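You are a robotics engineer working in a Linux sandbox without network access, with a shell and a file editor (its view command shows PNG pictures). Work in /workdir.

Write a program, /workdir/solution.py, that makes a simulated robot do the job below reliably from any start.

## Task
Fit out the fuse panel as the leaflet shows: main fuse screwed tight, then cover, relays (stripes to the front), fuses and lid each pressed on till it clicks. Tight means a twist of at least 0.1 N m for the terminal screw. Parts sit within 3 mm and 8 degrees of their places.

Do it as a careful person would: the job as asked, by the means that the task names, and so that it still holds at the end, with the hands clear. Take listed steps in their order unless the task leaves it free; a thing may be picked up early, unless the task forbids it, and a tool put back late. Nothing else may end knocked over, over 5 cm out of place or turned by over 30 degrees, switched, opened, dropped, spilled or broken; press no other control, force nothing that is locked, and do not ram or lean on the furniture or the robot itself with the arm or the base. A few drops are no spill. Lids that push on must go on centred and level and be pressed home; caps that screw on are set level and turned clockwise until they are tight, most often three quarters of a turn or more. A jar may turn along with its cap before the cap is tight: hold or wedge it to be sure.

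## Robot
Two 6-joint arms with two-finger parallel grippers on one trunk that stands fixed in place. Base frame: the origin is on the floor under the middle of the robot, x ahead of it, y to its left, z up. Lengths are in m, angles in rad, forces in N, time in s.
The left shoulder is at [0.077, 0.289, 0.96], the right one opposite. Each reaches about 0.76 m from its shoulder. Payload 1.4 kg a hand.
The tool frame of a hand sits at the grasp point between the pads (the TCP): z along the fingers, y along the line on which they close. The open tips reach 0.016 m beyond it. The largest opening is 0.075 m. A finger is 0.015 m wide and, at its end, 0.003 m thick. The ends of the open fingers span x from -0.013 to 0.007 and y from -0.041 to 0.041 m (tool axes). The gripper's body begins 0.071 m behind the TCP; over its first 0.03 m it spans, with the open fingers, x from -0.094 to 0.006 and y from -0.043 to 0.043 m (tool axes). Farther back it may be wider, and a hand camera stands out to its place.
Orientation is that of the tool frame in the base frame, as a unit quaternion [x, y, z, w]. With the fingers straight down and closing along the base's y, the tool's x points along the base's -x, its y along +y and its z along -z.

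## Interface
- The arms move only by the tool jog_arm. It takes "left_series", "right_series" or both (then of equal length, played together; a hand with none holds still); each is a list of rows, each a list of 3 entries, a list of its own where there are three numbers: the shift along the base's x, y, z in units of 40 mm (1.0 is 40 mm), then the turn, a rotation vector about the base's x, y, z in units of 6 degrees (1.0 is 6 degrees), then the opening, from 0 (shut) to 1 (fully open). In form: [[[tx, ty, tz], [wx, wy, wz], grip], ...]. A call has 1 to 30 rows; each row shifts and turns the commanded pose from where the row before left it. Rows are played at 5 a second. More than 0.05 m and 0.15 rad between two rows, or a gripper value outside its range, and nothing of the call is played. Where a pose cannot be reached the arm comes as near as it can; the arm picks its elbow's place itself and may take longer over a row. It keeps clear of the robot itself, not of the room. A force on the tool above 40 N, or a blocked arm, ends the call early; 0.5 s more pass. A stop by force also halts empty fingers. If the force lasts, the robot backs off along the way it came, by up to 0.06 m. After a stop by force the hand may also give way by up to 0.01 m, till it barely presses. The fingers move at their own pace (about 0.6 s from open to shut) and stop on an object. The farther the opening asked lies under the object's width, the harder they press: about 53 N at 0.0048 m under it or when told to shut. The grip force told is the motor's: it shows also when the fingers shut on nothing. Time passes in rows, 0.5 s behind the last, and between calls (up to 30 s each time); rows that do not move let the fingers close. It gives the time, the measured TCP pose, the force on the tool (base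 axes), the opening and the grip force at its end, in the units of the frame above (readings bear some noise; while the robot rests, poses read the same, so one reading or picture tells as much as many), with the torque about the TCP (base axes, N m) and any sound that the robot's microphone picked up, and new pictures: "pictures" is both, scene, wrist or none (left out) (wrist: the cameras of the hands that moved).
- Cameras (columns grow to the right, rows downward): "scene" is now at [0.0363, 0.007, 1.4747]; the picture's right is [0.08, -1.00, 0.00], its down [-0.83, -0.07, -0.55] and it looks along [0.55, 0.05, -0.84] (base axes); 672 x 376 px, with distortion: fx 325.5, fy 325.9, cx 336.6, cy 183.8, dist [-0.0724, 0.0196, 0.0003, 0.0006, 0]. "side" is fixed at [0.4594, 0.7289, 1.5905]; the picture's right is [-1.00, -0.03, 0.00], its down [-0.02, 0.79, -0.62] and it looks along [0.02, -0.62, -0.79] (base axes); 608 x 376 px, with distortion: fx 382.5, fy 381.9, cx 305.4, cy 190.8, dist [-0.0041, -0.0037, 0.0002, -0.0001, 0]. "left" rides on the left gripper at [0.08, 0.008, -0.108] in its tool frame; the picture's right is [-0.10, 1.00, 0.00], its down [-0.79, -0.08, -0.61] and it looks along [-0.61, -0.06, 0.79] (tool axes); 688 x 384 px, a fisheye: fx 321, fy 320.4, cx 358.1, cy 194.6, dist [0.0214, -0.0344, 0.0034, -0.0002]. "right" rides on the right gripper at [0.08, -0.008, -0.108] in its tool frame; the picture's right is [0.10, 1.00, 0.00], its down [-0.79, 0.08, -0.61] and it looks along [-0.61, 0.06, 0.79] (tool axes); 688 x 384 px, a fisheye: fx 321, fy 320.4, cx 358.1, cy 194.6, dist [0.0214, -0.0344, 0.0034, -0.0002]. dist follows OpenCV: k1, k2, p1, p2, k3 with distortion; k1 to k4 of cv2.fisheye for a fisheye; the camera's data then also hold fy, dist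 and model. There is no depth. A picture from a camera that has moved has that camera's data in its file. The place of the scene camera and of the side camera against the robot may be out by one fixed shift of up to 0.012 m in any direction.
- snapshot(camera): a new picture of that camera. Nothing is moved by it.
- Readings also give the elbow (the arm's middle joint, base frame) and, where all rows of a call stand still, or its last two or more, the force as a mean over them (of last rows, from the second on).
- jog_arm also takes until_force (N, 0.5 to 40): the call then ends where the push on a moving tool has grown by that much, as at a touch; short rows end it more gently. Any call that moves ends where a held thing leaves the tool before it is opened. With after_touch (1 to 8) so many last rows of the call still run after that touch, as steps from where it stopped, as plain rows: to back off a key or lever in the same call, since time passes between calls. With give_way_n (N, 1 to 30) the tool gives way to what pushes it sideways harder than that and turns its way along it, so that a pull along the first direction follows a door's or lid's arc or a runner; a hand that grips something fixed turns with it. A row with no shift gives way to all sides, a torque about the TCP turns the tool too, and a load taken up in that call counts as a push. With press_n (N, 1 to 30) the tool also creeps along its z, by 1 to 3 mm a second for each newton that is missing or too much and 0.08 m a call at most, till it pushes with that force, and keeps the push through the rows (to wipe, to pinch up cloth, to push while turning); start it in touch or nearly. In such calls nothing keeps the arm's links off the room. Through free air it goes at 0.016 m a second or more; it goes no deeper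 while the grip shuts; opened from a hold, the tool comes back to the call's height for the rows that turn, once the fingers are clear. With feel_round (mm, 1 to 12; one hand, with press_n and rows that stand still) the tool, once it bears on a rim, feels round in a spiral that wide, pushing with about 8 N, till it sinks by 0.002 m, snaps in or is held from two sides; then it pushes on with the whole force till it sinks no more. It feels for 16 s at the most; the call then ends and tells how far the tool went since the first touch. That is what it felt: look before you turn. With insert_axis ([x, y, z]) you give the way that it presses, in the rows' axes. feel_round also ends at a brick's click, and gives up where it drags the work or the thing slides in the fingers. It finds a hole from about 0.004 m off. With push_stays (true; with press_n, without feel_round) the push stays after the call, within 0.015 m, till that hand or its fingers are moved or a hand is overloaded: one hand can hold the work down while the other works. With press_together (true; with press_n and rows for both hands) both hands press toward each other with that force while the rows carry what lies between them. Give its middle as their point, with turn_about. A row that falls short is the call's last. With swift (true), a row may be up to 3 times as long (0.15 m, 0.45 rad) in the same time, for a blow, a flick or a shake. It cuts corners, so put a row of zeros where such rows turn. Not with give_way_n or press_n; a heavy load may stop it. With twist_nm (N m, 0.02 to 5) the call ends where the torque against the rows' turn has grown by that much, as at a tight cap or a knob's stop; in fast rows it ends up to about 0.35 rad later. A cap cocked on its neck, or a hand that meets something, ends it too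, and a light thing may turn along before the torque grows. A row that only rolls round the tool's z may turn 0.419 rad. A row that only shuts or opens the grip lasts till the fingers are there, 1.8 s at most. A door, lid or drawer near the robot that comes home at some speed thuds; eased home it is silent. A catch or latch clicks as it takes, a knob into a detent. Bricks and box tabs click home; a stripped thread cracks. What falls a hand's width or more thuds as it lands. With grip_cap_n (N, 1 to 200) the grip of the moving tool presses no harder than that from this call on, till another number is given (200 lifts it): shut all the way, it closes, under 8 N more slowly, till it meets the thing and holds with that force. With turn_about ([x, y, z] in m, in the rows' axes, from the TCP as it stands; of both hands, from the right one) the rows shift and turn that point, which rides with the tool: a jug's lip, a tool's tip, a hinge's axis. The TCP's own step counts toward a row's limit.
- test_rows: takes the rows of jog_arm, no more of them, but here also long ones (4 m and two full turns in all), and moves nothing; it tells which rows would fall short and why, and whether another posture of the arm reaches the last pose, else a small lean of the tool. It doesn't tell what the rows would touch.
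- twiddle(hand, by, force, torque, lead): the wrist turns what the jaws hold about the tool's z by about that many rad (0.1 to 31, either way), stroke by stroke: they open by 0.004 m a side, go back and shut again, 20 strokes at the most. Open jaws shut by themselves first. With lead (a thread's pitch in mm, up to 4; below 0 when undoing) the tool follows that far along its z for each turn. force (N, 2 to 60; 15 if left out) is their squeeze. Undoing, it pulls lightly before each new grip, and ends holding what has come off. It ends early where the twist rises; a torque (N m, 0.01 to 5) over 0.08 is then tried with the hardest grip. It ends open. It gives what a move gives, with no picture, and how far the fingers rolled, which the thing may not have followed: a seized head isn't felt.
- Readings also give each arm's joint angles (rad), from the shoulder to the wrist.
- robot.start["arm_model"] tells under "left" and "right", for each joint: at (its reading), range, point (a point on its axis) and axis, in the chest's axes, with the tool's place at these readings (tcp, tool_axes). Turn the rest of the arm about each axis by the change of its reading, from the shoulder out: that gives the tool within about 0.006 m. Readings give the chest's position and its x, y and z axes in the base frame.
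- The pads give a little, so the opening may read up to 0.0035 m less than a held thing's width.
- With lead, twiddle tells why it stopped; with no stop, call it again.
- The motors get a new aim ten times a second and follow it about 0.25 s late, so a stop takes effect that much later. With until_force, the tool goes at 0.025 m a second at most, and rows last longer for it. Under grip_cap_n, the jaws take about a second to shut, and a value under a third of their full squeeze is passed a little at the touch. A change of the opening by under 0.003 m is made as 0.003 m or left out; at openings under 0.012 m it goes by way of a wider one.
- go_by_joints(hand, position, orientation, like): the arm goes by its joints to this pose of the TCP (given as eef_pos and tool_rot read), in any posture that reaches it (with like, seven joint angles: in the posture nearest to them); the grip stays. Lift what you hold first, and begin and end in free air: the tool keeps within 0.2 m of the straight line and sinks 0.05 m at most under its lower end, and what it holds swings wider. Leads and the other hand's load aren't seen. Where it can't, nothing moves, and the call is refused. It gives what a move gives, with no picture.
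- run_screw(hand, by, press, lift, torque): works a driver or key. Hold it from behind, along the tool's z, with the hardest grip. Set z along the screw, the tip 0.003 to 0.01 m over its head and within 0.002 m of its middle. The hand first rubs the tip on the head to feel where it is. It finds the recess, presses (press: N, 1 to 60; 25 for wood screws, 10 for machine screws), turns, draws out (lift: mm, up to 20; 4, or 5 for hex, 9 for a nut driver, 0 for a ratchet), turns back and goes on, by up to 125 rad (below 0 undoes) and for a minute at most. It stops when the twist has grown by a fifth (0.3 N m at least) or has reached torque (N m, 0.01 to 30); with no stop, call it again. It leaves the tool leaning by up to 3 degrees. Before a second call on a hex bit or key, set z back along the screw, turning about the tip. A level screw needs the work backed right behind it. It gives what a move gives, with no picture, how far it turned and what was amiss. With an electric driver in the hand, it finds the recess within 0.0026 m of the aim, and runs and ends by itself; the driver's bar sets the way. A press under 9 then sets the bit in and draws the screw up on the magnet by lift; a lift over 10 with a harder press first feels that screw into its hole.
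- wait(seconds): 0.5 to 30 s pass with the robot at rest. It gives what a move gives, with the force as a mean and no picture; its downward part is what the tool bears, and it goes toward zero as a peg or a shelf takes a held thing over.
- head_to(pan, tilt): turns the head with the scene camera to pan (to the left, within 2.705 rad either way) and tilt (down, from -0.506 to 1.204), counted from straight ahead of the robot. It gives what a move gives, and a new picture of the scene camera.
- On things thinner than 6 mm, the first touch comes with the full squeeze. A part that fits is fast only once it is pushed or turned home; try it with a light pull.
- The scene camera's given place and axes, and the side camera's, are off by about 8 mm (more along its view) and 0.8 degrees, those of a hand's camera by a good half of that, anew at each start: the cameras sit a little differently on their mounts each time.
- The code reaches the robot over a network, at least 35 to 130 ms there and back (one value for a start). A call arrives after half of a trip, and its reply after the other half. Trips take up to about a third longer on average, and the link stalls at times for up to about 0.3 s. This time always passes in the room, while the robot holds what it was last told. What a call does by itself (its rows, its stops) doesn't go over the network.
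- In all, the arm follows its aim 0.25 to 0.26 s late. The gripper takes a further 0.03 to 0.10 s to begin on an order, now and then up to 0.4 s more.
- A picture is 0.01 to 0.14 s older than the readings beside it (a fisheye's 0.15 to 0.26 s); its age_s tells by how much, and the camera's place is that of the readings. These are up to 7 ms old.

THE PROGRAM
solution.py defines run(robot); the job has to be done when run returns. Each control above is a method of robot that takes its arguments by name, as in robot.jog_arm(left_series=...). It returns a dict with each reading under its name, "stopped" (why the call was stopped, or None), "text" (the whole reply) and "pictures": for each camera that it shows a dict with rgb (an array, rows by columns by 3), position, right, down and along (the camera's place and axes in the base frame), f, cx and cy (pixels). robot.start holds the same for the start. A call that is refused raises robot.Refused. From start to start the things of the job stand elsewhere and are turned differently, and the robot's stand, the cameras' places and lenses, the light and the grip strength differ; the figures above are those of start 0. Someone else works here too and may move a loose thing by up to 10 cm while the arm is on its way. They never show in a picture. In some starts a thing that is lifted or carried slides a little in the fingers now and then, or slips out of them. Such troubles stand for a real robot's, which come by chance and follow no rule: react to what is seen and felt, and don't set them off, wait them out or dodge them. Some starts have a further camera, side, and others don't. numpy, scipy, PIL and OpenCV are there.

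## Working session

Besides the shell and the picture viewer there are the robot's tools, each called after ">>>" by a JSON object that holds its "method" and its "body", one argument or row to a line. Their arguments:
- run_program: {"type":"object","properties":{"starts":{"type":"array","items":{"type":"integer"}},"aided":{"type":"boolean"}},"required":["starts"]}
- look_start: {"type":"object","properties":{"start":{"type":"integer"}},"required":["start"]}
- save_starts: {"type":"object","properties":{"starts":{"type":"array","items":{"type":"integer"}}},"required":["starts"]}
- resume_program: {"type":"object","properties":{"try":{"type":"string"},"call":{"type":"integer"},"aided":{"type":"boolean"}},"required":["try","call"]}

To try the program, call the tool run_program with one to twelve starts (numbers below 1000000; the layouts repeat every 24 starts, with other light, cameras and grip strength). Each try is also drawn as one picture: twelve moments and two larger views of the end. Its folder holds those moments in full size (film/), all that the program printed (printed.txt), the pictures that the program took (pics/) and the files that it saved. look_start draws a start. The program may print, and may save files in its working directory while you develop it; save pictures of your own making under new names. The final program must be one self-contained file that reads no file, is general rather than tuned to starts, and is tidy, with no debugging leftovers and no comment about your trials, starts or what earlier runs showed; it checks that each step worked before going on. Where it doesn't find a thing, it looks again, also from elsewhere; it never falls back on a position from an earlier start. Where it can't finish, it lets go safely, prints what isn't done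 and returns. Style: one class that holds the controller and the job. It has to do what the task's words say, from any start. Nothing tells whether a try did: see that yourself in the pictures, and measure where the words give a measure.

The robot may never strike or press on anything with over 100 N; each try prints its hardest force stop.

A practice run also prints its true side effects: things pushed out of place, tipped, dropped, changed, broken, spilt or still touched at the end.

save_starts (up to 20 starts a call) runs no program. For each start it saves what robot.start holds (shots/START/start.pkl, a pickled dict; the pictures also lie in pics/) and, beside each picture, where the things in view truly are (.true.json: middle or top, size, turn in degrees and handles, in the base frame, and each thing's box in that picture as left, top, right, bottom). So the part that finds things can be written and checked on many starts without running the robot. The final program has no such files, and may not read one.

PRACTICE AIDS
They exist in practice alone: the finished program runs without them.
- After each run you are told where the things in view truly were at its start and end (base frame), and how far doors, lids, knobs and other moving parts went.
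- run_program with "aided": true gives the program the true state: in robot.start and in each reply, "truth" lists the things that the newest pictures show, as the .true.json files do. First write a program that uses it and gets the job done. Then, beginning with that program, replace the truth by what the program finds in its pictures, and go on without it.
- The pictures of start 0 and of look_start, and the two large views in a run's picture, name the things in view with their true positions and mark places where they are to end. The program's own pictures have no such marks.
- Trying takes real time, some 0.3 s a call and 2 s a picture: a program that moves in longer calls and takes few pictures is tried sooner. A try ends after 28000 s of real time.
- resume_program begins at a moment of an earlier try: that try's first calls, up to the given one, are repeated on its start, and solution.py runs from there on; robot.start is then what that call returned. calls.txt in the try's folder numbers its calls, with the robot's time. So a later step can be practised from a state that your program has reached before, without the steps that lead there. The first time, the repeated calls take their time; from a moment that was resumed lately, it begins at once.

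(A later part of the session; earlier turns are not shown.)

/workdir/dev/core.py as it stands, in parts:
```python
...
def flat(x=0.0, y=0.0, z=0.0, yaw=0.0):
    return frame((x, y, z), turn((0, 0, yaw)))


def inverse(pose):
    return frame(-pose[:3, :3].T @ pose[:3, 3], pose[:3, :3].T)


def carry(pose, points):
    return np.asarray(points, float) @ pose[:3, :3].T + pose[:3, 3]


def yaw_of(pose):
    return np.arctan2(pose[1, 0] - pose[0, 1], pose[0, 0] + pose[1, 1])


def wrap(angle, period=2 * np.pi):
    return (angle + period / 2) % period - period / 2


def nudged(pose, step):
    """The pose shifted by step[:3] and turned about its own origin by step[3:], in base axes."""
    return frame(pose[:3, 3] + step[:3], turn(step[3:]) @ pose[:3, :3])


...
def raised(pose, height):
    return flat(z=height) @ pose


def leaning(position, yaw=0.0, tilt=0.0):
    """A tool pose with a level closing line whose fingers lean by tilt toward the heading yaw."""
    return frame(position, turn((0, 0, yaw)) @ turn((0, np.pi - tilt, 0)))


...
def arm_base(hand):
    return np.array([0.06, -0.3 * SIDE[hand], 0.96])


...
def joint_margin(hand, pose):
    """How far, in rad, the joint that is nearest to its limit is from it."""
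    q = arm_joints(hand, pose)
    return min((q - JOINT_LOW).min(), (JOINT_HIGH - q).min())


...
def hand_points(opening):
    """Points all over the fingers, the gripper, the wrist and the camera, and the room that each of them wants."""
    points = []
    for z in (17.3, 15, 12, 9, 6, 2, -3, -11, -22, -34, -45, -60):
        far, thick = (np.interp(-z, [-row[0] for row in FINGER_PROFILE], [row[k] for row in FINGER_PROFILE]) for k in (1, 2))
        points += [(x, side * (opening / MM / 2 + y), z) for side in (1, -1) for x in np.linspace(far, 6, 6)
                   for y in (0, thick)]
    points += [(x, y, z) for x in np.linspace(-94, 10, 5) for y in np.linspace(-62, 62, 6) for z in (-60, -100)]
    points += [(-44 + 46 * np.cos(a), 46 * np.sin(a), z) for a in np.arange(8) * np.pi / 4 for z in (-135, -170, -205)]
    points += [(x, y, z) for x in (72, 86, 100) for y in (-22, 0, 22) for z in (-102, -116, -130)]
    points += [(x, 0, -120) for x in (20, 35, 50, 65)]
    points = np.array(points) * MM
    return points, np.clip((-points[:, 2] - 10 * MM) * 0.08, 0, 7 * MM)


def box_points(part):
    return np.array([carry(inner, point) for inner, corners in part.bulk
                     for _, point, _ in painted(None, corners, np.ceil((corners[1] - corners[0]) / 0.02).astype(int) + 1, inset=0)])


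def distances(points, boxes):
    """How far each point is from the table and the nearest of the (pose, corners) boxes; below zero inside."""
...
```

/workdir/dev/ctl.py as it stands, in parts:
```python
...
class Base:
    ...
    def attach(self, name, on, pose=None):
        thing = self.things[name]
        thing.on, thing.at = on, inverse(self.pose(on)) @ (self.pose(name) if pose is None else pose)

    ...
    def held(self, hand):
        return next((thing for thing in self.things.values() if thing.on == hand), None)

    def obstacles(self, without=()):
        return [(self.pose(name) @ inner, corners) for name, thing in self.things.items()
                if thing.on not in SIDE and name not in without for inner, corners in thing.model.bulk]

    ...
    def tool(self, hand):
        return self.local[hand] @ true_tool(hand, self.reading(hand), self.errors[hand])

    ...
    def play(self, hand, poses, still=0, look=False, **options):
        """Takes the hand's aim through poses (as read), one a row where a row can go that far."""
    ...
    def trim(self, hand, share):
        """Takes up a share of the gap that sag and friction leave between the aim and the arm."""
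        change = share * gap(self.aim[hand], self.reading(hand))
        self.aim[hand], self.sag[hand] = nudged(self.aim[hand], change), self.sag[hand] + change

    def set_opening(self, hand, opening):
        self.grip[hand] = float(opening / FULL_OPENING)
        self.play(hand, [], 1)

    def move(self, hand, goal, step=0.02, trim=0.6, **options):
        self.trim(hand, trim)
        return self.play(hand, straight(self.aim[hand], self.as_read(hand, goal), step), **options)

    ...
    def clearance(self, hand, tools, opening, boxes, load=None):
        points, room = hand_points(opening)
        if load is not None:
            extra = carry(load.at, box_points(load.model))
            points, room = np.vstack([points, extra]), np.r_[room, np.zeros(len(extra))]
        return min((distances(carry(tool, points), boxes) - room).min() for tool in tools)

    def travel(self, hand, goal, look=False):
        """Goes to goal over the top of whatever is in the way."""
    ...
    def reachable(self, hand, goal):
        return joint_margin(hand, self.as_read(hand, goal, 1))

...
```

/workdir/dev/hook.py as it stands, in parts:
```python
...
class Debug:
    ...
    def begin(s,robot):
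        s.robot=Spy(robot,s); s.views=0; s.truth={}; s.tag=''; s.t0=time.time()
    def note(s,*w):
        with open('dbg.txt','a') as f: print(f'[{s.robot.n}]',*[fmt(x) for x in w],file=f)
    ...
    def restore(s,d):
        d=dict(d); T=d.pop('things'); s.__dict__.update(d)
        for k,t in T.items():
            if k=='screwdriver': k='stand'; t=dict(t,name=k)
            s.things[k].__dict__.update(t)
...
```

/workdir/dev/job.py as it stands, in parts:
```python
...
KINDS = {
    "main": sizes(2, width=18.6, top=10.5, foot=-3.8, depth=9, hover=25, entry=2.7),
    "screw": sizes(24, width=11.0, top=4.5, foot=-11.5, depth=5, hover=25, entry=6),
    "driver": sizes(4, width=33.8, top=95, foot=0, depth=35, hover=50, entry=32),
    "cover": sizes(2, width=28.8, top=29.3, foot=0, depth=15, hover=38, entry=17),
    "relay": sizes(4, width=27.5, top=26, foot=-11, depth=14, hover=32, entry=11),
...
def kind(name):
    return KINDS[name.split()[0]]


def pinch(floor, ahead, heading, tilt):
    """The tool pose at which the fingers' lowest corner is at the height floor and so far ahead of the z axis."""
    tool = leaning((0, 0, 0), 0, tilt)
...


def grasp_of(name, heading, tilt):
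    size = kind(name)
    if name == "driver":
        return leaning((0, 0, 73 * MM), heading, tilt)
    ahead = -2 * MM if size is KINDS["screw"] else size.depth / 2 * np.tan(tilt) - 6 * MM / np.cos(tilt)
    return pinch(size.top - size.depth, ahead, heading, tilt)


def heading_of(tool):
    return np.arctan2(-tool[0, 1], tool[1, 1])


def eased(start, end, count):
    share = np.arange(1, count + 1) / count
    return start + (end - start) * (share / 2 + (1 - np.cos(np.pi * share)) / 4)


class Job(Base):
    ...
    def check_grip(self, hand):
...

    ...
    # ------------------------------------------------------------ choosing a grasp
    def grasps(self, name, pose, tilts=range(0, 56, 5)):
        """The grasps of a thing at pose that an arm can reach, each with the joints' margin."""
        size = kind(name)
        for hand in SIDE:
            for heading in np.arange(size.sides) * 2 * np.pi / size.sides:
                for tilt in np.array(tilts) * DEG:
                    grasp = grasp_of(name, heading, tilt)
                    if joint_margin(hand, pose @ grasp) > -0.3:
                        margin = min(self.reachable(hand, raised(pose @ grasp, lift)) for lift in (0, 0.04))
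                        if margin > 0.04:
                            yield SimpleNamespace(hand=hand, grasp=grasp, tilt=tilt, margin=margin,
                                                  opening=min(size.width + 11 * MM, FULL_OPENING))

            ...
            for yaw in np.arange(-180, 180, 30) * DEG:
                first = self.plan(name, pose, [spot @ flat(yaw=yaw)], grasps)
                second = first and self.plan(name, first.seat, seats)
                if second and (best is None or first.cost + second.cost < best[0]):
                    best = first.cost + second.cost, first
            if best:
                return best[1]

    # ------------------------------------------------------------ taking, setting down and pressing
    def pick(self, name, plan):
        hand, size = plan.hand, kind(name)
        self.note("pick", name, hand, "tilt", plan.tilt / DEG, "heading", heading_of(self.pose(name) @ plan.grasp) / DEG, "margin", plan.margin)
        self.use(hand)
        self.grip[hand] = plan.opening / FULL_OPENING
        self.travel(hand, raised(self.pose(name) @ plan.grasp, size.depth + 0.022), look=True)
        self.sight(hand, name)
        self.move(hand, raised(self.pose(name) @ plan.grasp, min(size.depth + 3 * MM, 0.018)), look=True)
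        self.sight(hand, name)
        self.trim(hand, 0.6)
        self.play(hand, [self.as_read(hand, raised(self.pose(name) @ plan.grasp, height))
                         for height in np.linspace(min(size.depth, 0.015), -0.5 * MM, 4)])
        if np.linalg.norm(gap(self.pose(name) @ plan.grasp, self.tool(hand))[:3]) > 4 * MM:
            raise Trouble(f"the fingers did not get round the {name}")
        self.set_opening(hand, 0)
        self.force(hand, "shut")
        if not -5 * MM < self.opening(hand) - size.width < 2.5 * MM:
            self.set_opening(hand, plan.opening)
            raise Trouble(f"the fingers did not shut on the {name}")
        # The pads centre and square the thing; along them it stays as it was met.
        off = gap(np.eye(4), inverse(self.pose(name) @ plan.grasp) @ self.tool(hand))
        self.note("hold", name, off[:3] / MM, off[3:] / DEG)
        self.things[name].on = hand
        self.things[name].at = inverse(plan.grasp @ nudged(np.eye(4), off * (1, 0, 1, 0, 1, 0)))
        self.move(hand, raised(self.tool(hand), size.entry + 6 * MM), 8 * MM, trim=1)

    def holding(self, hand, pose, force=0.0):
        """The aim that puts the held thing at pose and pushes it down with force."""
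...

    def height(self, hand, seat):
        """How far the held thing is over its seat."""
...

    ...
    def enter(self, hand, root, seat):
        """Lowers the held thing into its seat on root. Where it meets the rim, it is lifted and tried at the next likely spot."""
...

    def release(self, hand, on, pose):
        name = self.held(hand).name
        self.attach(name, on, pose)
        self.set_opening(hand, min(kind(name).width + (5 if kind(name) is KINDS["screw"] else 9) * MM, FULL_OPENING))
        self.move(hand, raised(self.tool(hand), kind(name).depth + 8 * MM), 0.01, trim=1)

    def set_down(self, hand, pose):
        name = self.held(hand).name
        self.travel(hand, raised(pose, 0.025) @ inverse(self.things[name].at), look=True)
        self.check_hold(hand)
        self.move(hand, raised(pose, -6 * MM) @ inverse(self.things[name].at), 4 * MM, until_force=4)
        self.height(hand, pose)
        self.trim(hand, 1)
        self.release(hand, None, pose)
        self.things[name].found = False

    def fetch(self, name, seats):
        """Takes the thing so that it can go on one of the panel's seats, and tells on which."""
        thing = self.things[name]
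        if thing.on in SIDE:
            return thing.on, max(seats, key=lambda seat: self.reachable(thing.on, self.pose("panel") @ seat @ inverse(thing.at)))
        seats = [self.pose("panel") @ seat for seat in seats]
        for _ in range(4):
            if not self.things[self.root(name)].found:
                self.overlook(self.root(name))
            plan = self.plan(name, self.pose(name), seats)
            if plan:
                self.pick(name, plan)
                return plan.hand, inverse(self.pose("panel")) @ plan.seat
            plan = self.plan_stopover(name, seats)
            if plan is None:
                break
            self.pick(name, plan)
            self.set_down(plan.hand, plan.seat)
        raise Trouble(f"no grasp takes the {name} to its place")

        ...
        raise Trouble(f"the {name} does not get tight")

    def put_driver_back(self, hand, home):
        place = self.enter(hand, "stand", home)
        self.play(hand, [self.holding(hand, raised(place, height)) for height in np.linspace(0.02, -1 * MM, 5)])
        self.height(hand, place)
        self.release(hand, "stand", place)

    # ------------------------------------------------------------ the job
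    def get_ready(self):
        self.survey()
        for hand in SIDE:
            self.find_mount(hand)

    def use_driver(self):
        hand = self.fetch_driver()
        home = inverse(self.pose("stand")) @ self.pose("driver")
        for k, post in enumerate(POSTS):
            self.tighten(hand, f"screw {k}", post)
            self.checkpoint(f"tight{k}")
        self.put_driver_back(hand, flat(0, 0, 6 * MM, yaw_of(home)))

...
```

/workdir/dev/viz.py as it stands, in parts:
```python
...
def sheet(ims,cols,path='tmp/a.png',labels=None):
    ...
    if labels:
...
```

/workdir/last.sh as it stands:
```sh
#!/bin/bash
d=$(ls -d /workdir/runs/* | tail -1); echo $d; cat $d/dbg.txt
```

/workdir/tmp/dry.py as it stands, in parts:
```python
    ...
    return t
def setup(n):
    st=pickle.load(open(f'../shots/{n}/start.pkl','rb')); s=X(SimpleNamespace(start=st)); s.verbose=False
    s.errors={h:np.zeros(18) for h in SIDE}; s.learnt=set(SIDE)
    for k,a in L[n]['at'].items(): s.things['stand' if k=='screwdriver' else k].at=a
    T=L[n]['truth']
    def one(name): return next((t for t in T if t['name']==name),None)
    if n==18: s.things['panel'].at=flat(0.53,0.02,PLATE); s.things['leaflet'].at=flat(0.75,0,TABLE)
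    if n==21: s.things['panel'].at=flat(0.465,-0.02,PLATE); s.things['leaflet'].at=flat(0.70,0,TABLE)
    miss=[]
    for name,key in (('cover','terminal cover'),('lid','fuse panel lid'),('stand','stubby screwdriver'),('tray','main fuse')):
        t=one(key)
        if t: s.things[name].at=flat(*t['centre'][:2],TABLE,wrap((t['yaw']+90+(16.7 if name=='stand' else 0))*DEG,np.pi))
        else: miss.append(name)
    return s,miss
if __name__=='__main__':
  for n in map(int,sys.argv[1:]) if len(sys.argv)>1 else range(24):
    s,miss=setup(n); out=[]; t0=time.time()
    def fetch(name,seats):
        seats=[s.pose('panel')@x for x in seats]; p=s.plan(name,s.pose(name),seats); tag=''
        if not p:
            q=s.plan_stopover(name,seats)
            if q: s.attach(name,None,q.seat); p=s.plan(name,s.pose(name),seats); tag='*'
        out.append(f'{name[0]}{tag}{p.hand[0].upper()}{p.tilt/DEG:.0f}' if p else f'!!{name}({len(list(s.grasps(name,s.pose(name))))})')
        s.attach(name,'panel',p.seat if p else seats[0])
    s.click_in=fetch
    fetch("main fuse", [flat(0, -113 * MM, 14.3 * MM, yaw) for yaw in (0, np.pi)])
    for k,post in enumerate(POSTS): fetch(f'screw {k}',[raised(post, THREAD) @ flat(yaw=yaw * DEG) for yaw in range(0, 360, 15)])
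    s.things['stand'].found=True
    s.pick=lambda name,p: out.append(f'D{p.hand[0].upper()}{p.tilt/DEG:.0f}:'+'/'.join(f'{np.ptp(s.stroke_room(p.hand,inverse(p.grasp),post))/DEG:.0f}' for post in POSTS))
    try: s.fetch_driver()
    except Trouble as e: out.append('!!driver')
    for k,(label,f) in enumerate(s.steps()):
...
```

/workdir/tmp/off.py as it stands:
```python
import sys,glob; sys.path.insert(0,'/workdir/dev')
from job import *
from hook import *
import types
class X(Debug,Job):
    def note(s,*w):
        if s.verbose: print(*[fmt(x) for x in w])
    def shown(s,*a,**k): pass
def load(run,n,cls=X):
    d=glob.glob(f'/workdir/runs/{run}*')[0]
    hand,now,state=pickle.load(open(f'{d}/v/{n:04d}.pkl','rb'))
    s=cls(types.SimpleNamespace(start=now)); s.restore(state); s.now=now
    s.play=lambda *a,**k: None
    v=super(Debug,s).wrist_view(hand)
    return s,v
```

```bash
cd /workdir; cat > solution.py <<'E'
import sys; sys.path.insert(0,'/workdir/dev')
from job import *
from hook import *
class X(Debug,Job): pass
def run(robot):
    s=X(robot); s.begin(robot)
    hand,now,state=pickle.load(open('/workdir/runs/032_start16/v/0131.pkl','rb')); state.pop('truth',None); s.restore(state); s.robot.n=131
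    hand='right'; s.grip[hand]=0.0
    try:
        s.note(robot.start.get('arm_model',{}).get('right'))
        for tilt,roll,r in ((30,0,0.58),(48,0,0.64),(56,0,0.66),(65,0,0.68),(78,0,0.70),(65,45,0.68),(55,90,0.65),(68,90,0.68),(80,90,0.70)):
            def P(z): return leaning((0.06+r*np.cos(0.2)-0.023,-0.3-r*np.sin(0.2)+0.011,TABLE+z),-0.2,tilt*DEG)@flat(yaw=roll*DEG)
            pts,room=hand_points(0)
            low=-(carry(P(0),pts)[:,2].min()-TABLE)
            s.travel(hand,P(low+0.03)); s.move(hand,P(low+0.012),0.01,trim=1)
            st=s.move(hand,P(low-0.05),0.004,trim=0,until_force=7)
            T=s.tool(hand)
            s.note('TOUCH',tilt,roll,st,'TCP height',(T[2,3]-TABLE)/MM,'model low',low/MM,'true tilt',np.arccos(-T[2,2])/DEG,'down dir',-T[2,:3],'F',s.now[hand+'_contact_force'],'M',s.now[hand+'_ft_torque'],'margin',s.reachable(hand,T))
            s.move(hand,raised(T,0.06),0.02,trim=0)
    except Exception: s.note(traceback.format_exc())
E
```

```text
(no output)
```

>>> {"method": "resume_program", "body": {
  "try": "032_start16",
  "call": 131,
  "aided": true
}}

```text
start 16: the program ran to its end; ended at 287 s after 36 calls; force stops 0; side effects: fuse is still touched; picture: runs/037_start16/film.png
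truly, at the start (base frame, m): main fuse middle [0.581, -0.187, 0.763], turned -81.0 degrees; green fuse middle [0.44, 0.332, 0.771], turned -91.0 degrees; yellow fuse middle [0.393, 0.369, 0.771], turned -91.0 degrees; red fuse middle [0.391, 0.261, 0.771], turned -91.0 degrees; orange fuse middle [0.439, 0.296, 0.771], turned -91.0 degrees; blue fuse middle [0.392, 0.333, 0.771], turned -91.0 degrees; orange fuse middle [0.441, 0.368, 0.771], turned -91.0 degrees; yellow fuse middle [0.439, 0.26, 0.771], turned -91.0 degrees; green fuse middle [0.391, 0.297, 0.771], turned -91.0 degrees; blue relay middle [0.372, -0.259, 0.773], turned -172.0 degrees; white relay middle [0.312, -0.206, 0.773], turned -82.0 degrees; white relay middle [0.363, -0.199, 0.773], turned -82.0 degrees; brown relay middle [0.32, -0.266, 0.773], turned 8.0 degrees; terminal screw middle [0.611, -0.241, 0.76], turned -81.0 degrees; terminal cover middle [0.571, -0.374, 0.755], turned 52.0 degrees; fuse panel lid middle [0.555, 0.327, 0.772], turned -95.0 degrees
truly, at the end (base frame, m): green fuse middle [0.489, 0.122, 0.775], turned -90.0 degrees; yellow fuse middle [0.393, 0.369, 0.771], turned -91.0 degrees; red fuse middle [0.391, 0.261, 0.771], turned -91.0 degrees; orange fuse middle [0.439, 0.296, 0.771], turned -91.0 degrees; blue fuse middle [0.392, 0.333, 0.771], turned -91.0 degrees; orange fuse middle [0.441, 0.368, 0.771], turned -91.0 degrees; yellow fuse middle [0.489, 0.091, 0.789], turned -90.0 degrees; green fuse middle [0.391, 0.297, 0.771], turned -91.0 degrees; blue relay middle [0.489, -0.014, 0.778], turned -91.0 degrees; white relay middle [0.441, -0.014, 0.778], turned -90.0 degrees; white relay middle [0.489, -0.06, 0.778], turned -90.0 degrees; brown relay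 middle [0.441, -0.06, 0.778], turned -90.0 degrees; terminal screw middle [0.568, -0.248, 0.76], turned -81.0 degrees; terminal screw middle [0.611, -0.241, 0.76], turned -81.0 degrees; terminal cover middle [0.465, -0.103, 0.785], turned 90.0 degrees; fuse panel lid middle [0.555, 0.327, 0.772], turned -95.0 degrees
```

```bash
cd /workdir; ./last.sh | grep -v "travel room" | cut -c1-300; python - <<'E'
import pickle
st=pickle.load(open('/workdir/shots/0/start.pkl','rb'))
for j in st['arm_model']['right']['joints'] if 'joints' in st['arm_model']['right'] else [st['arm_model']['right']]: print(j)
E
```

```text
/workdir/runs/037_start16
[131] {'at': [0.24679, 0.18326, 0.0, 1.64794, 1.31615, 1.56661, 0.24347], 'range': [[-2.58309, 3.01942], [-1.53589, 2.05949], [0.0, 0.0], [0.03491, 3.05433], [-1.53589, 1.53589], [0.03491, 3.10669], [-2.05949, 2.05949]], 'point': [[0.06, -0.3, -0.0409], [0.0794, -0.2951, 0.0], [0.0794, -0.2951, 0.0]
[134]    << jog_arm 239.70 stopped in row 6 (right hand): the force on the tool changed by as much as was asked; the commanded pose now lies on the row's line, as far along as the tool got stopped in row 6 (right hand): the force on the tool changed by as much as was asked; the commanded pose now li
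[134] TOUCH 30 0 stopped in row 6 (right hand): the force on the tool changed by as much as was asked; the commanded pose now lies on the row's line, as far along as the tool got TCP height 19.81 model low 17.98 true tilt 30.01 down dir [ 0.50 -0.00  0.87] F [2.0, -0.9, 2.4] M [-0.03, -0.02, -0.03] 
[138]    << jog_arm 244.80 stopped in row 5 (right hand): the force on the tool changed by as much as was asked; the commanded pose now lies on the row's line, as far along as the tool got stopped in row 5 (right hand): the force on the tool changed by as much as was asked; the commanded pose now li
[138] TOUCH 48 0 stopped in row 5 (right hand): the force on the tool changed by as much as was asked; the commanded pose now lies on the row's line, as far along as the tool got TCP height 18.10 model low 16.03 true tilt 48.06 down dir [0.74 0.00 0.67] F [-0.7, -0.5, 0.6] M [0.01, 0.04, 0.0] margin
[142]    << jog_arm 250.30 stopped in row 7 (right hand): the force on the tool changed by as much as was asked; the commanded pose now lies on the row's line, as far along as the tool got stopped in row 7 (right hand): the force on the tool changed by as much as was asked; the commanded pose now li
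[142] TOUCH 56 0 stopped in row 7 (right hand): the force on the tool changed by as much as was asked; the commanded pose now lies on the row's line, as far along as the tool got TCP height 17.65 model low 25.87 true tilt 55.82 down dir [0.83 0.00 0.56] F [2.1, -0.9, 2.5] M [0.1, 0.5, -0.09] margin 
[146]    << jog_arm 255.40 stopped in row 7 (right hand): the force on the tool changed by as much as was asked; the commanded pose now lies on the row's line, as far along as the tool got stopped in row 7 (right hand): the force on the tool changed by as much as was asked; the commanded pose now li
[146] TOUCH 65 0 stopped in row 7 (right hand): the force on the tool changed by as much as was asked; the commanded pose now lies on the row's line, as far along as the tool got TCP height 41.92 model low 47.52 true tilt 64.69 down dir [0.90 0.01 0.43] F [2.3, 0.9, 2.4] M [0.07, 0.44, -0.06] margin
[150]    << jog_arm 260.20 stopped in row 6 (right hand): the force on the tool changed by as much as was asked; the commanded pose now lies on the row's line, as far along as the tool got stopped in row 6 (right hand): the force on the tool changed by as much as was asked; the commanded pose now li
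[150] TOUCH 78 0 stopped in row 6 (right hand): the force on the tool changed by as much as was asked; the commanded pose now lies on the row's line, as far along as the tool got TCP height 76.52 model low 76.61 true tilt 78.17 down dir [ 0.98 -0.00  0.21] F [1.8, 0.3, 0.3] M [0.06, 0.17, -0.04] mar
[154]    << jog_arm 266.90 stopped in row 8 (right hand): the force on the tool changed by as much as was asked; the commanded pose now lies on the row's line, as far along as the tool got stopped in row 8 (right hand): the force on the tool changed by as much as was asked; the commanded pose now li
[154] TOUCH 65 45 stopped in row 8 (right hand): the force on the tool changed by as much as was asked; the commanded pose now lies on the row's line, as far along as the tool got TCP height 23.82 model low 35.08 true tilt 64.51 down dir [ 0.63 -0.65  0.43] F [1.2, -0.8, 1.2] M [0.13, 0.25, 0.08] ma
[158]    << jog_arm 272.90 stopped in row 6 (right hand): the force on the tool changed by as much as was asked; the commanded pose now lies on the row's line, as far along as the tool got stopped in row 6 (right hand): the force on the tool changed by as much as was asked; the commanded pose now li
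[158] TOUCH 55 90 stopped in row 6 (right hand): the force on the tool changed by as much as was asked; the commanded pose now lies on the row's line, as far along as the tool got TCP height 13.38 model low 16.37 true tilt 55.19 down dir [-0.00 -0.82  0.57] F [0.5, -0.2, -0.1] M [-0.02, 0.01, 0.01] 
[162]    << jog_arm 279.10 stopped in row 11 (right hand): the force on the tool changed by as much as was asked; the commanded pose now lies on the row's line, as far along as the tool got stopped in row 11 (right hand): the force on the tool changed by as much as was asked; the commanded pose now 
[162] TOUCH 68 90 stopped in row 11 (right hand): the force on the tool changed by as much as was asked; the commanded pose now lies on the row's line, as far along as the tool got TCP height 17.39 model low 35.01 true tilt 69.35 down dir [-0.01 -0.94  0.35] F [1.8, -0.4, -0.2] M [0.0, 0.11, -0.01] 
[166]    << jog_arm 285.10 stopped in row 11 (right hand): the force on the tool changed by as much as was asked; the commanded pose now lies on the row's line, as far along as the tool got stopped in row 11 (right hand): the force on the tool changed by as much as was asked; the commanded pose now 
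[166] TOUCH 80 90 stopped in row 11 (right hand): the force on the tool changed by as much as was asked; the commanded pose now lies on the row's line, as far along as the tool got TCP height 31.97 model low 50.64 true tilt 80.48 down dir [-0.00 -0.99  0.17] F [-2.0, -1.1, -0.9] M [0.02, 0.03, 0.0] 
{'at': [0.46478, 0.1576, 0.0, 1.46922, 1.5118, 1.56591, 0.46269], 'range': [[-2.58309, 3.01942], [-1.53589, 2.05949], [0.0, 0.0], [0.03491, 3.05433], [-1.53589, 1.53589], [0.03491, 3.10669], [-2.05949, 2.05949]], 'point': [[0.06, -0.3, -0.0409], [0.0779, -0.291, 0.0], [0.0779, -0.291, 0.0], [0.1149, -0.2724, 0.2607], [0.3366, -0.1613, 0.3069], [0.3721, -0.1435, 0.233], [0.3368, -0.161, 0.1976]], 'axis': [[0.0, 0.0, 1.0], [-0.4482, 0.8939, 0.0], [0.0, 0.0, 0.0], [-0.4482, 0.8939, 0.0], [-0.4482, 0.8939, 0.0], [-0.8939, -0.4482, -0.003], [0.0005, 0.0056, -1.0]], 'slides': [False, False, False, False, False, False, False], 'tcp': [0.2929, -0.1604, 0.0666], 'tool_axes': [[-1.0, -0.0021, -0.0005], [-0.0021, 1.0, 0.0056], [0.0005, 0.0056, -1.0]]}
```

```bash
cd /workdir; python - <<'E'
p='dev/core.py'; t=open(p).read()
t=t.replace("""    points += [(x, y, z) for x in (72, 86, 100) for y in (-22, 0, 22) for z in (-102, -116, -130)]
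""","""    points += [(x, y, z) for x, z in ((102, -122), (94, -111), (86, -100), (68, -112), (88, -134)) for y in (-18, 0, 18)]
""")
open(p,'w').write(t)
E
cd tmp; cat > z8.py <<'E'
from off import *
L=pickle.load(open('layouts.pkl','rb'))
for n in range(24):
    T=L[n]['truth']; at=L[n]['at']
    fs=[t for t in T if t['name'].endswith(' fuse') and t['name']!='main fuse']; rs=[t for t in T if t['name'].endswith('relay')]
    o=[]
    for ts,k,c in ((fs,'fuse rack',8),(rs,'relay rack',4)):
        o.append((np.mean([t['centre'][:2] for t in ts],0)-at[k][:2,3])*1e3 if len(ts)==c else np.array([np.nan]*2))
    m=[t for t in T if t['name']=='main fuse']; o.append((np.array(m[0]['centre'][:2])-at['tray'][:2,3])*1e3 if m else None)
    print(n,o,[t['name'] for t in T if 'fuse' not in t['name'] and 'relay' not in t['name']], [(t['tilt'],t['centre'][2]) for t in m])
E
python z8.py
```

```text
0 [array([-23.25, -12.25]), array([-18.75,  -3.50]), array([-24.00,  -3.00])] ['terminal cover'] [(0, 0.763)]
1 [array([-12.25, -11.25]), array([-7.50, 13.00]), array([-28.00,  13.00])] ['terminal screw', 'terminal screw', 'terminal cover'] [(0, 0.763)]
2 [array([ 5.50, -4.25]), array([ 7.50, -3.50]), array([ 7.00, -3.00])] ['terminal cover', 'stubby screwdriver'] [(0, 0.763)]
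3 [array([0.50, 1.12]), array([ 3.00, -6.00]), array([ 4.00, -4.00])] ['terminal cover', 'stubby screwdriver'] [(8, 0.761)]
4 [array([5.75, 8.00]), array([4.00, 9.00]), array([-6.00, 10.00])] ['terminal cover', 'stubby screwdriver'] [(0, 0.763)]
5 [array([3.13, 8.00]), array([7.50, 0.75]), array([-1.00,  5.00])] ['terminal cover', 'stubby screwdriver'] [(0, 0.763)]
6 [array([ 0.88, -5.75]), array([11.50, -8.75]), array([ 7.00, -4.00])] ['terminal screw', 'terminal screw', 'terminal cover'] [(0, 0.763)]
7 [array([-0.37, -3.13]), array([3.50, 3.75]), array([-5.00,  6.00])] ['terminal cover', 'stubby screwdriver'] [(0, 0.763)]
8 [array([-9.00, -2.50]), array([-2.00, -6.00]), array([-6.00, -2.00])] ['terminal screw', 'terminal cover', 'terminal screw'] [(0, 0.763)]
9 [array([ 9.75, 13.50]), array([8.50, 8.00]), array([ 5.00, 11.00])] ['terminal screw', 'terminal screw', 'terminal cover'] [(0, 0.763)]
10 [array([-8.00, -9.00]), array([-6.75, -7.25]), array([-12.00,  -5.00])] ['terminal cover'] [(0, 0.763)]
11 [array([10.75, -0.12]), array([11.00, -8.75]), array([ 9.00, -7.00])] ['terminal screw', 'terminal screw', 'terminal cover'] [(0, 0.763)]
12 [array([-3.50, -2.50]), array([0.25, 0.25]), array([-7.00,  7.00])] ['terminal cover', 'stubby screwdriver'] [(0, 0.763)]
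13 [array([0.62, 2.25]), array([ 0.50, -0.25]), array([-1.00,  2.00])] ['terminal cover'] [(0, 0.763)]
14 [array([ -9.00, -21.13]), array([-10.50, -14.75]), array([-17.00, -17.00])] ['terminal screw', 'terminal screw', 'terminal cover'] [(0, 0.763)]
15 [array([-12.12,   5.50]), array([-12.50,   5.50]), array([-15.00,   6.00])] ['terminal screw', 'terminal screw', 'terminal cover'] [(0, 0.763)]
16 [array([ 21.75, -12.50]), array([ 16.75, -10.50]), array([ 19.00, -10.00])] ['terminal screw', 'terminal cover'] [(0, 0.763)]
17 [array([-8.87, -4.75]), array([ 2.00, 18.00]), array([-8.00, 20.00])] ['terminal cover'] [(0, 0.763)]
18 [array([-16.87,  -7.75]), array([-20.50,  -1.75]), array([-26.00,   0.00])] ['terminal cover'] [(0, 0.763)]
19 [array([-8.25,  0.75]), array([-5.75,  4.00]), array([-14.00,   5.00])] ['terminal cover'] [(0, 0.763)]
20 [array([-3.25, 10.50]), array([ 1.00, 18.25]), array([-7.00, 21.00])] ['terminal cover'] [(0, 0.763)]
21 [array([-2.75,  3.00]), array([-2.00,  7.00]), array([-7.00,  8.00])] ['terminal screw', 'terminal screw', 'terminal cover'] [(0, 0.763)]
22 [array([17.00, -3.13]), array([15.50, -8.50]), array([16.00, -8.00])] ['terminal cover'] [(0, 0.763)]
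23 [array([-8.37, 12.12]), array([-6.00,  2.75]), array([-17.00,   7.00])] ['terminal screw', 'terminal screw', 'terminal cover'] [(0, 0.763)]
```

```bash
cd /workdir/tmp; python - <<'E'
t=open('dry.py').read()
i=t.index('def setup(n):'); j=t.index("if __name__")
t=t[:i]+'''def setup(n):
    st=pickle.load(open(f'../shots/{n}/start.pkl','rb')); s=X(SimpleNamespace(start=st)); s.verbose=False
    s.errors={h:np.zeros(18) for h in SIDE}; s.learnt=set(SIDE)
    T=L[n]['truth']; at=L[n]['at']
    def one(name): return next((t for t in T if t['name']==name),None)
    fs=np.mean([t['centre'][:2] for t in T if t['name'].endswith(' fuse') and t['name']!='main fuse'],0)-at['fuse rack'][:2,3]
    rs=np.mean([t['centre'][:2] for t in T if t['name'].endswith('relay')],0)-at['relay rack'][:2,3]
    ms=np.array(one('main fuse')['centre'][:2])-at['tray'][:2,3]
    for k,a in at.items():
        o={'fuse rack':fs,'relay rack':rs,'lid':fs,'screwdriver':rs}.get(k,(fs+rs+ms)/3)
        s.things['stand' if k=='screwdriver' else k].at=flat(*o)@a
    miss=[]
    for name,key in (('cover','terminal cover'),('lid','fuse panel lid'),('stand','stubby screwdriver'),('tray','main fuse')):
        t=one(key)
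        if t: s.things[name].at=flat(*t['centre'][:2],TABLE,wrap((t['yaw']+90+(16.7 if name=='stand' else 0))*DEG,np.pi))
    if n==18: s.things['panel'].at=flat(0.51,0.02,PLATE); s.things['leaflet'].at=flat(0.73,0,TABLE); s.things['stand'].at=flat(0.45,-0.38,TABLE)
    if n==21: s.things['panel'].at=flat(0.465,-0.02,PLATE); s.things['leaflet'].at=flat(0.70,0,TABLE)
    if n in (15,21,23): s.things['lid'].at=flat(s.things['panel'].at[0,3]+0.09,s.things['panel'].at[1,3]+0.34,TABLE)
    for t in s.things.values(): t.found=True
    return s,miss
def topview(s,hands=(),k=0.55):
    im=np.full((int(700*k),int(1200*k),3),235,np.uint8)
    def px(P): P=np.atleast_2d(P); return np.round(np.c_[(0.6-P[:,1])*1000*k,(0.95-P[:,0])*1000*k]).astype(np.int32)
    for h in SIDE:
        for r in (0.5,0.6,0.7): cv2.circle(im,tuple(px(arm_base(h))[0].tolist()),int(r*1000*k),(200,200,200),1)
    for pose,c in s.obstacles():
        cv2.polylines(im,[cv2.convexHull(px(carry(pose,np.array(np.meshgrid(*c.T)).reshape(3,-1).T)))],True,(0,0,0),1)
    for T,o,col in hands:
        for p in px(carry(T,hand_points(o)[0])): cv2.circle(im,tuple(p.tolist()),1,col,-1)
    return im
'''+t[j:]
open('dry.py','w').write(t)
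E
cat > z9.py <<'E'
from dry import *
ns=(1,19,4,14,15,3)
sheet([topview(setup(n)[0]) for n in ns],2,'a.png',ns)
E
python z9.py
```

```text
(no output)
```

View /workdir/tmp/a.png

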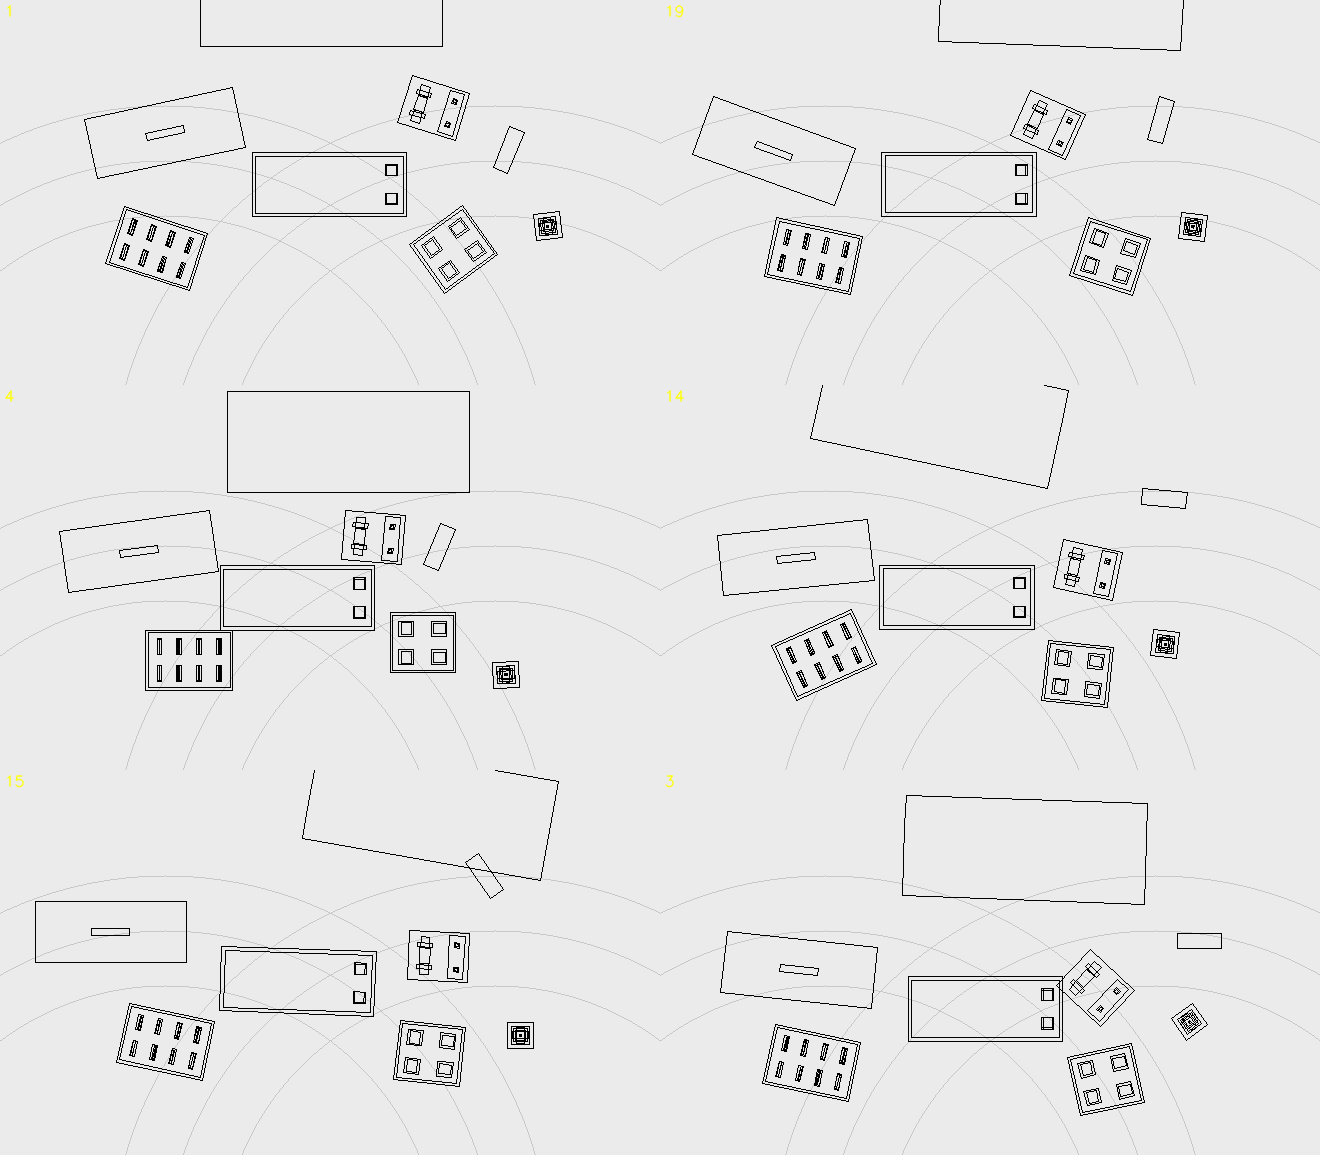

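```bash
cd /workdir; python - <<'E'
import re
p='dev/job.py'; t=open(p).read()
def sub(a,b,new):
    global t
    i=t.index(a); j=t.index(b,i); t=t[:i]+new+t[j:]
sub('def grasp_of(','def heading_of','''def grasp_of(name, heading, tilt, depth):
    size = kind(name)
    if name == "driver":
        return leaning((0, 0, 73 * MM), heading, tilt)
    ahead = -2 * MM if size is KINDS["screw"] else depth / 2 * np.tan(tilt) - 6 * MM / np.cos(tilt)
    return pinch(size.top - depth, ahead, heading, tilt)


''')
sub('    def grasps(self','    # ------------------------------------------------------------ taking, setting','''    def grasps(self, name, pose, tilts=range(0, 61, 5), skews=(0,), backs=(0,)):
        """The grasps of a thing at pose that an arm can reach, the best first.
        A rough one is askew to the thing, which then turns part of the way as the fingers shut, or nearer to its end."""
        size, options = kind(name), []
        for hand, side, tilt, skew, back in itertools.product(SIDE, range(size.sides), np.array(tilts) * DEG, np.array(skews) * DEG, backs):
            depth = min(size.depth, 9 * MM) if skew else size.depth
            spot = flat(yaw=side * 2 * np.pi / size.sides) @ flat(-back)
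            grasp = spot @ grasp_of(name, skew, tilt, depth)
            across = (size.width + (depth * np.tan(tilt) + 12 * MM * np.cos(tilt)) * abs(np.sin(skew))) / np.cos(skew)
            if joint_margin(hand, pose @ grasp) > -0.3 and across < 70 * MM:
                margin = min(self.reachable(hand, raised(pose @ grasp, lift)) for lift in (0, 0.04))
                if margin > 0.04:
                    options.append(SimpleNamespace(
                        hand=hand, grasp=grasp, hold=spot @ grasp_of(name, skew / 2, tilt, depth), tilt=tilt, skew=skew, margin=margin,
                        opening=min(across + 11 * MM, FULL_OPENING), cost=cramp(margin) + abs(tilt - 15 * DEG) + 3 * abs(skew) + 10 * back))
        return sorted(options, key=lambda option: option.cost)

    def roomy(self, option, tool, boxes):
        return self.clearance(option.hand, [tool], option.opening, boxes) > 0.3 * MM

    def plan(self, name, pose, seats, grasps=None):
        """The best grasp with which a hand can take the thing from pose to one of the seats, or None."""
        best, boxes = None, self.obstacles([name])
        for option in self.grasps(name, pose) if grasps is None else grasps:
            if best and option.cost > best.cost:
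                break
            if self.roomy(option, pose @ option.grasp, boxes):
                for seat in seats:
                    if joint_margin(option.hand, seat @ option.hold) > -0.3:
                        margin = min(self.reachable(option.hand, raised(seat @ option.hold, lift)) for lift in (0, 0.04))
                        cost = option.cost + cramp(margin)
                        if margin > 0.04 and (best is None or cost < best.cost) and self.roomy(option, seat @ option.hold, boxes):
                            best = SimpleNamespace(**{**vars(option), "cost": cost}, seat=seat)
        return best

    def stopovers(self, name):
        """Lists of poses, a list for each place at which the thing could be set down to be taken anew."""
        if kind(name).foot < -5 * MM:
            return [[self.pose(name) @ flat(yaw=yaw * DEG) for yaw in (90, 180, 270)]] if name.startswith("relay") else []
        panel = self.pose("panel")
        spots = np.array([(panel[0, 3] + x, panel[1, 3] + y, TABLE) for x in np.arange(-0.18, 0.15, 0.02) for y in np.arange(-0.5, 0.51, 0.02)])
        columns = [(pose, corners + [[0, 0, -1], [0, 0, 1]]) for pose, corners in self.obstacles([name, "leaflet"])]
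        room = distances(spots + (0, 0, 0.2), columns) - np.linalg.norm(box_points(self.things[name].model)[:, :2], axis=1).max()
        base = min((arm_base(hand) for hand in SIDE), key=lambda base: np.linalg.norm(base - self.pose(name)[:3, 3]))
        away = (spots - base)[:, :2]
        cost = np.linalg.norm(spots - self.pose(name)[:3, 3], axis=1) + 2 * np.abs(np.hypot(*away.T) - 0.5) - 3 * np.minimum(room, 0.04)
        return [[flat(*spots[k, :2], TABLE - kind(name).foot, np.arctan2(*away[k, ::-1]) + yaw * DEG) for yaw in (-25, 0, 25, 155, 180, 205)]
                for k in np.argsort(cost) if room[k] > 0.012][:60:3]

    def plan_stopover(self, name, seats):
        """A plan that sets the thing down, nearer or turned, so that it can go on from there to a seat."""
        pose, boxes, plans = self.pose(name), self.obstacles([name]), []
        rough = {"cover": (0, 11 * MM, 22 * MM), "main fuse": (0, 6 * MM)}
        grasps = self.grasps(name, pose, range(21, 64, 3), range(-50, 51, 10), rough[name]) if name in rough else self.grasps(name, pose)
        grasps = list(itertools.islice((option for option in grasps if self.roomy(option, pose @ option.grasp, boxes)), 8))
        for poses in self.stopovers(name):
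            for stopover in poses:
                first = self.plan(name, pose, [stopover], grasps)
                second = first and self.plan(name, stopover, seats)
                if second:
                    plans.append((first.cost + second.cost, first))
            if len(plans) > 8:
                break
        return min(plans, key=lambda plan: plan[0])[1] if plans else None

''')
t=t.replace('''def eased(''','''def cramp(margin):
    return 3 * max(0.45 - margin, 0)


def eased(''')
t=t.replace('''        if not -5 * MM < self.opening(hand) - size.width < 2.5 * MM:''','''        if not size.width - 5 * MM < self.opening(hand) < max(size.width + 2.5 * MM, plan.opening - 9 * MM):''')
t=t.replace("inverse(plan.grasp @ nudged(np.eye(4), off","inverse(plan.hold @ nudged(np.eye(4), off")
t=t.replace('''        self.things[name].on = hand
''','''        self.things[name].home = self.things[name].on, self.things[name].at
        self.things[name].on = hand
''')
sub('    def release(','    def fetch(','''    def release(self, hand, on, pose):
        name = self.held(hand).name
        self.attach(name, on, pose)
        self.set_opening(hand, min(self.opening(hand) + (6.5 if kind(name) is KINDS["screw"] else 10) * MM, FULL_OPENING))
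        self.move(hand, raised(self.tool(hand), kind(name).depth + 8 * MM), 0.01, trim=1)

    def set_down(self, hand, on, at):
        """Puts the held thing on the table, or into a holder."""
        thing = self.held(hand)
        if on is None:
            self.travel(hand, raised(at, 0.02) @ inverse(thing.at))
            self.check_grip(hand)
            self.move(hand, raised(at, -5 * MM) @ inverse(thing.at), 4 * MM, until_force=7)
            self.height(hand, at)
            self.trim(hand, 1)
            thing.found = False
        else:
            place = self.enter(hand, on, at)
            self.play(hand, [self.holding(hand, raised(place, height)) for height in np.linspace(kind(thing.name).entry - 5 * MM, -MM, 5)])
            self.height(hand, place)
        self.release(hand, on, self.pose(on) @ at)

''')
t=t.replace('''            self.pick(name, plan)
            self.set_down(plan.hand, plan.seat)''','''            holder = thing.on if name.startswith("relay") else None
            self.pick(name, plan)
            self.set_down(plan.hand, holder, inverse(self.pose(holder)) @ plan.seat)''')
sub('    def put_driver_back(','    # ------------------------------------------------------------ the job','')
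t=t.replace('self.put_driver_back(hand, flat(0, 0, 6 * MM, yaw_of(home)))','self.set_down(hand, "stand", flat(0, 0, 6 * MM, yaw_of(home)))')
open(p,'w').write(t)
t=open('tmp/dry.py').read()
t=t.replace("if q: s.attach(name,None,q.seat); p=s.plan(name,s.pose(name),seats); tag='*'","if q: s.attach(name,None,q.seat); p=s.plan(name,s.pose(name),seats); tag=f'*[{q.tilt/DEG:.0f},{q.skew/DEG:.0f},m{q.margin:.2f},{q.seat[0,3]:.2f},{q.seat[1,3]:.2f}]'")
t=t.replace("    for t in s.things.values(): t.found=True","    if n in (14,15): s.things['leaflet'].at=flat(0.235)@s.things['panel'].at@flat(z=-0.03)\n    for t in s.things.values(): t.found=True")
open('tmp/dry.py','w').write(t)
E
cd tmp; (python dry.py $(seq 0 2 23) > o0.txt &  python dry.py $(seq 1 2 23) > o1.txt; wait); sort -n o0.txt o1.txt
```

```text
0 mR35 sR40 sR30 DR40:104/128 cR30 rL50 rR40 rR35 rR30 fL25 fL25 fL25 fL30 fL15 fL15 fL15 fL20 lL30 [] 12s
1 m*[54,20,m0.14,0.48,-0.02]R35 sR60 sR55 DR50:104/128 cR35 rR50 rR45 rR40 r*[15,0,m0.71,0.49,-0.26]R30 fL40 fL40 fL45 fL50 fL25 fL30 fL35 fL40 lL50 [] 24s
2 mR25 sR35 sR25 DR30:128/128 cR50 rR40 rR20 rR20 rR15 fL15 fL20 fL20 fL25 fL15 fL15 fL15 fL15 lL25 [] 15s
3 mR25 sR20 sR15 DR30:128/128 c*[42,30,m0.45,0.54,-0.45]R15 rR40 rR20 rR20 rR15 fL15 fL20 fL20 fL25 fL15 fL15 fL15 fL15 lL25 [] 24s
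4 m*[48,20,m0.51,0.42,0.04]R30 sR50 sR40 DR40:104/128 cR35 rR60 rR40 rR35 rR25 fL25 fL25 fL25 fL30 fL15 fL15 fL15 fL20 lL35 [] 17s
5 mR30 sR35 sR30 DR30:112/128 cR55 rR60 rR30 rR20 rR15 fL30 fL35 fL40 fL45 fL20 fL25 fL30 fL35 lL45 [] 17s
6 mR35 sR25 sR20 DR30:128/128 cR30 rR40 rR20 rR20 rR15 fL15 fL20 fL20 fL25 fL15 fL15 fL15 fL15 lL25 [] 14s
7 mR45 sR40 sR30 DR30:112/128 cR55 rR60 rR30 rR20 rR15 fL30 fL35 fL40 fL45 fL20 fL25 fL30 fL35 lL45 [] 14s
8 mR15 sR15 sR15 DR30:128/128 cR15 rR20 rR15 rR15 rR10 fL15 fL15 fL15 fL15 fL15 fL15 fL15 fL15 lL20 [] 14s
9 mR35 sR35 sR30 DR50:104/128 cR50 rL55 rL45 rL35 rR35 fL20 fL20 fL25 fL25 fL15 fL15 fL15 fL15 lL30 [] 14s
10 mR25 sR25 sR15 DR30:128/128 cR35 rR50 rR30 rR25 rR20 fL15 fL15 fL15 fL20 fL15 fL15 fL15 fL15 lL20 [] 14s
11 mR25 sR30 sR20 DR30:128/128 cR35 rR40 rR25 rR20 rR15 fL15 fL20 fL20 fL25 fL15 fL15 fL15 fL15 lL25 [] 18s
12 mR40 sR45 sR35 DR40:104/128 cR35 rR60 rR40 rR35 rR30 fL20 fL25 fL25 fL30 fL15 fL15 fL15 fL20 lL30 [] 14s
13 mR40 sR50 sR40 DR30:112/128 cR35 rR30 rR30 rR25 rR20 fL30 fL35 fL40 fL45 fL20 fL25 fL30 fL35 lL45 [] 16s
14 mR30 sR30 sR25 DR40:104/128 c*[57,-50,m0.13,0.58,-0.44]R30 rL55 rR40 rL30 rR30 fL25 fL25 fL25 fL30 fL15 fL15 fL15 fL20 lL30 [] 23s
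15 mR30 sR30 sR25 DR40:104/128 c*[57,-10,m0.42,0.57,-0.42]R30 rL60 rR40 rL35 rR30 fL25 fL25 fL30 fL30 fL15 fL15 fL20 fL20 lL35 [] 33s
16 mR20 sR25 sR15 DR30:128/128 cR15 rR25 rR15 rR15 rR15 fL15 fL15 fL15 fL15 fL15 fL15 fL15 fL15 lL20 [] 13s
17 mR20 sR30 sR20 DR30:128/128 c*[21,0,m0.64,0.57,-0.32]R15 rR40 rR20 rR15 rR15 fL15 fL20 fL20 fL25 fL15 fL15 fL15 fL15 lL40 [] 31s
18 mR25 sR20 sR15 DR30:128/128 cR45 rR40 rR20 rR20 rR15 fL15 fL15 fL20 fL25 fL15 fL15 fL15 fL15 lL25 [] 15s
19 m*[54,40,m0.29,0.48,-0.02]R40 sR55 sR45 DR60:104/128 cR55 r*[15,0,m0.71,0.50,-0.25]R60 rR50 rR45 rR40 fL35 fL35 fL40 fL40 fL25 fL25 fL30 fL30 lL45 [] 19s
20 mR35 sR35 sR25 DR30:128/128 cR15 rR40 rR20 rR20 rR15 fL15 fL20 fL20 fL25 fL15 fL15 fL15 fL15 lL25 [] 17s
21 mR15 sR15 sR15 DR30:128/128 cR10 rR15 rR15 rR15 rR5 fL15 fL15 fL15 fL20 fL15 fL15 fL15 fL15 lL20 [] 19s
22 mR20 sR30 sR20 DR30:128/128 cR10 rR40 rR20 rR20 rR15 fL15 fL20 fL20 fL25 fL15 fL15 fL15 fL15 lL30 [] 21s
23 mR20 sR25 sR15 DR30:128/128 c*[54,-20,m1.06,0.56,-0.43]R15 rR40 rR20 rR20 rR15 fL15 fL20 fL20 fL25 fL15 fL15 fL15 fL15 lL25 [] 12s
```

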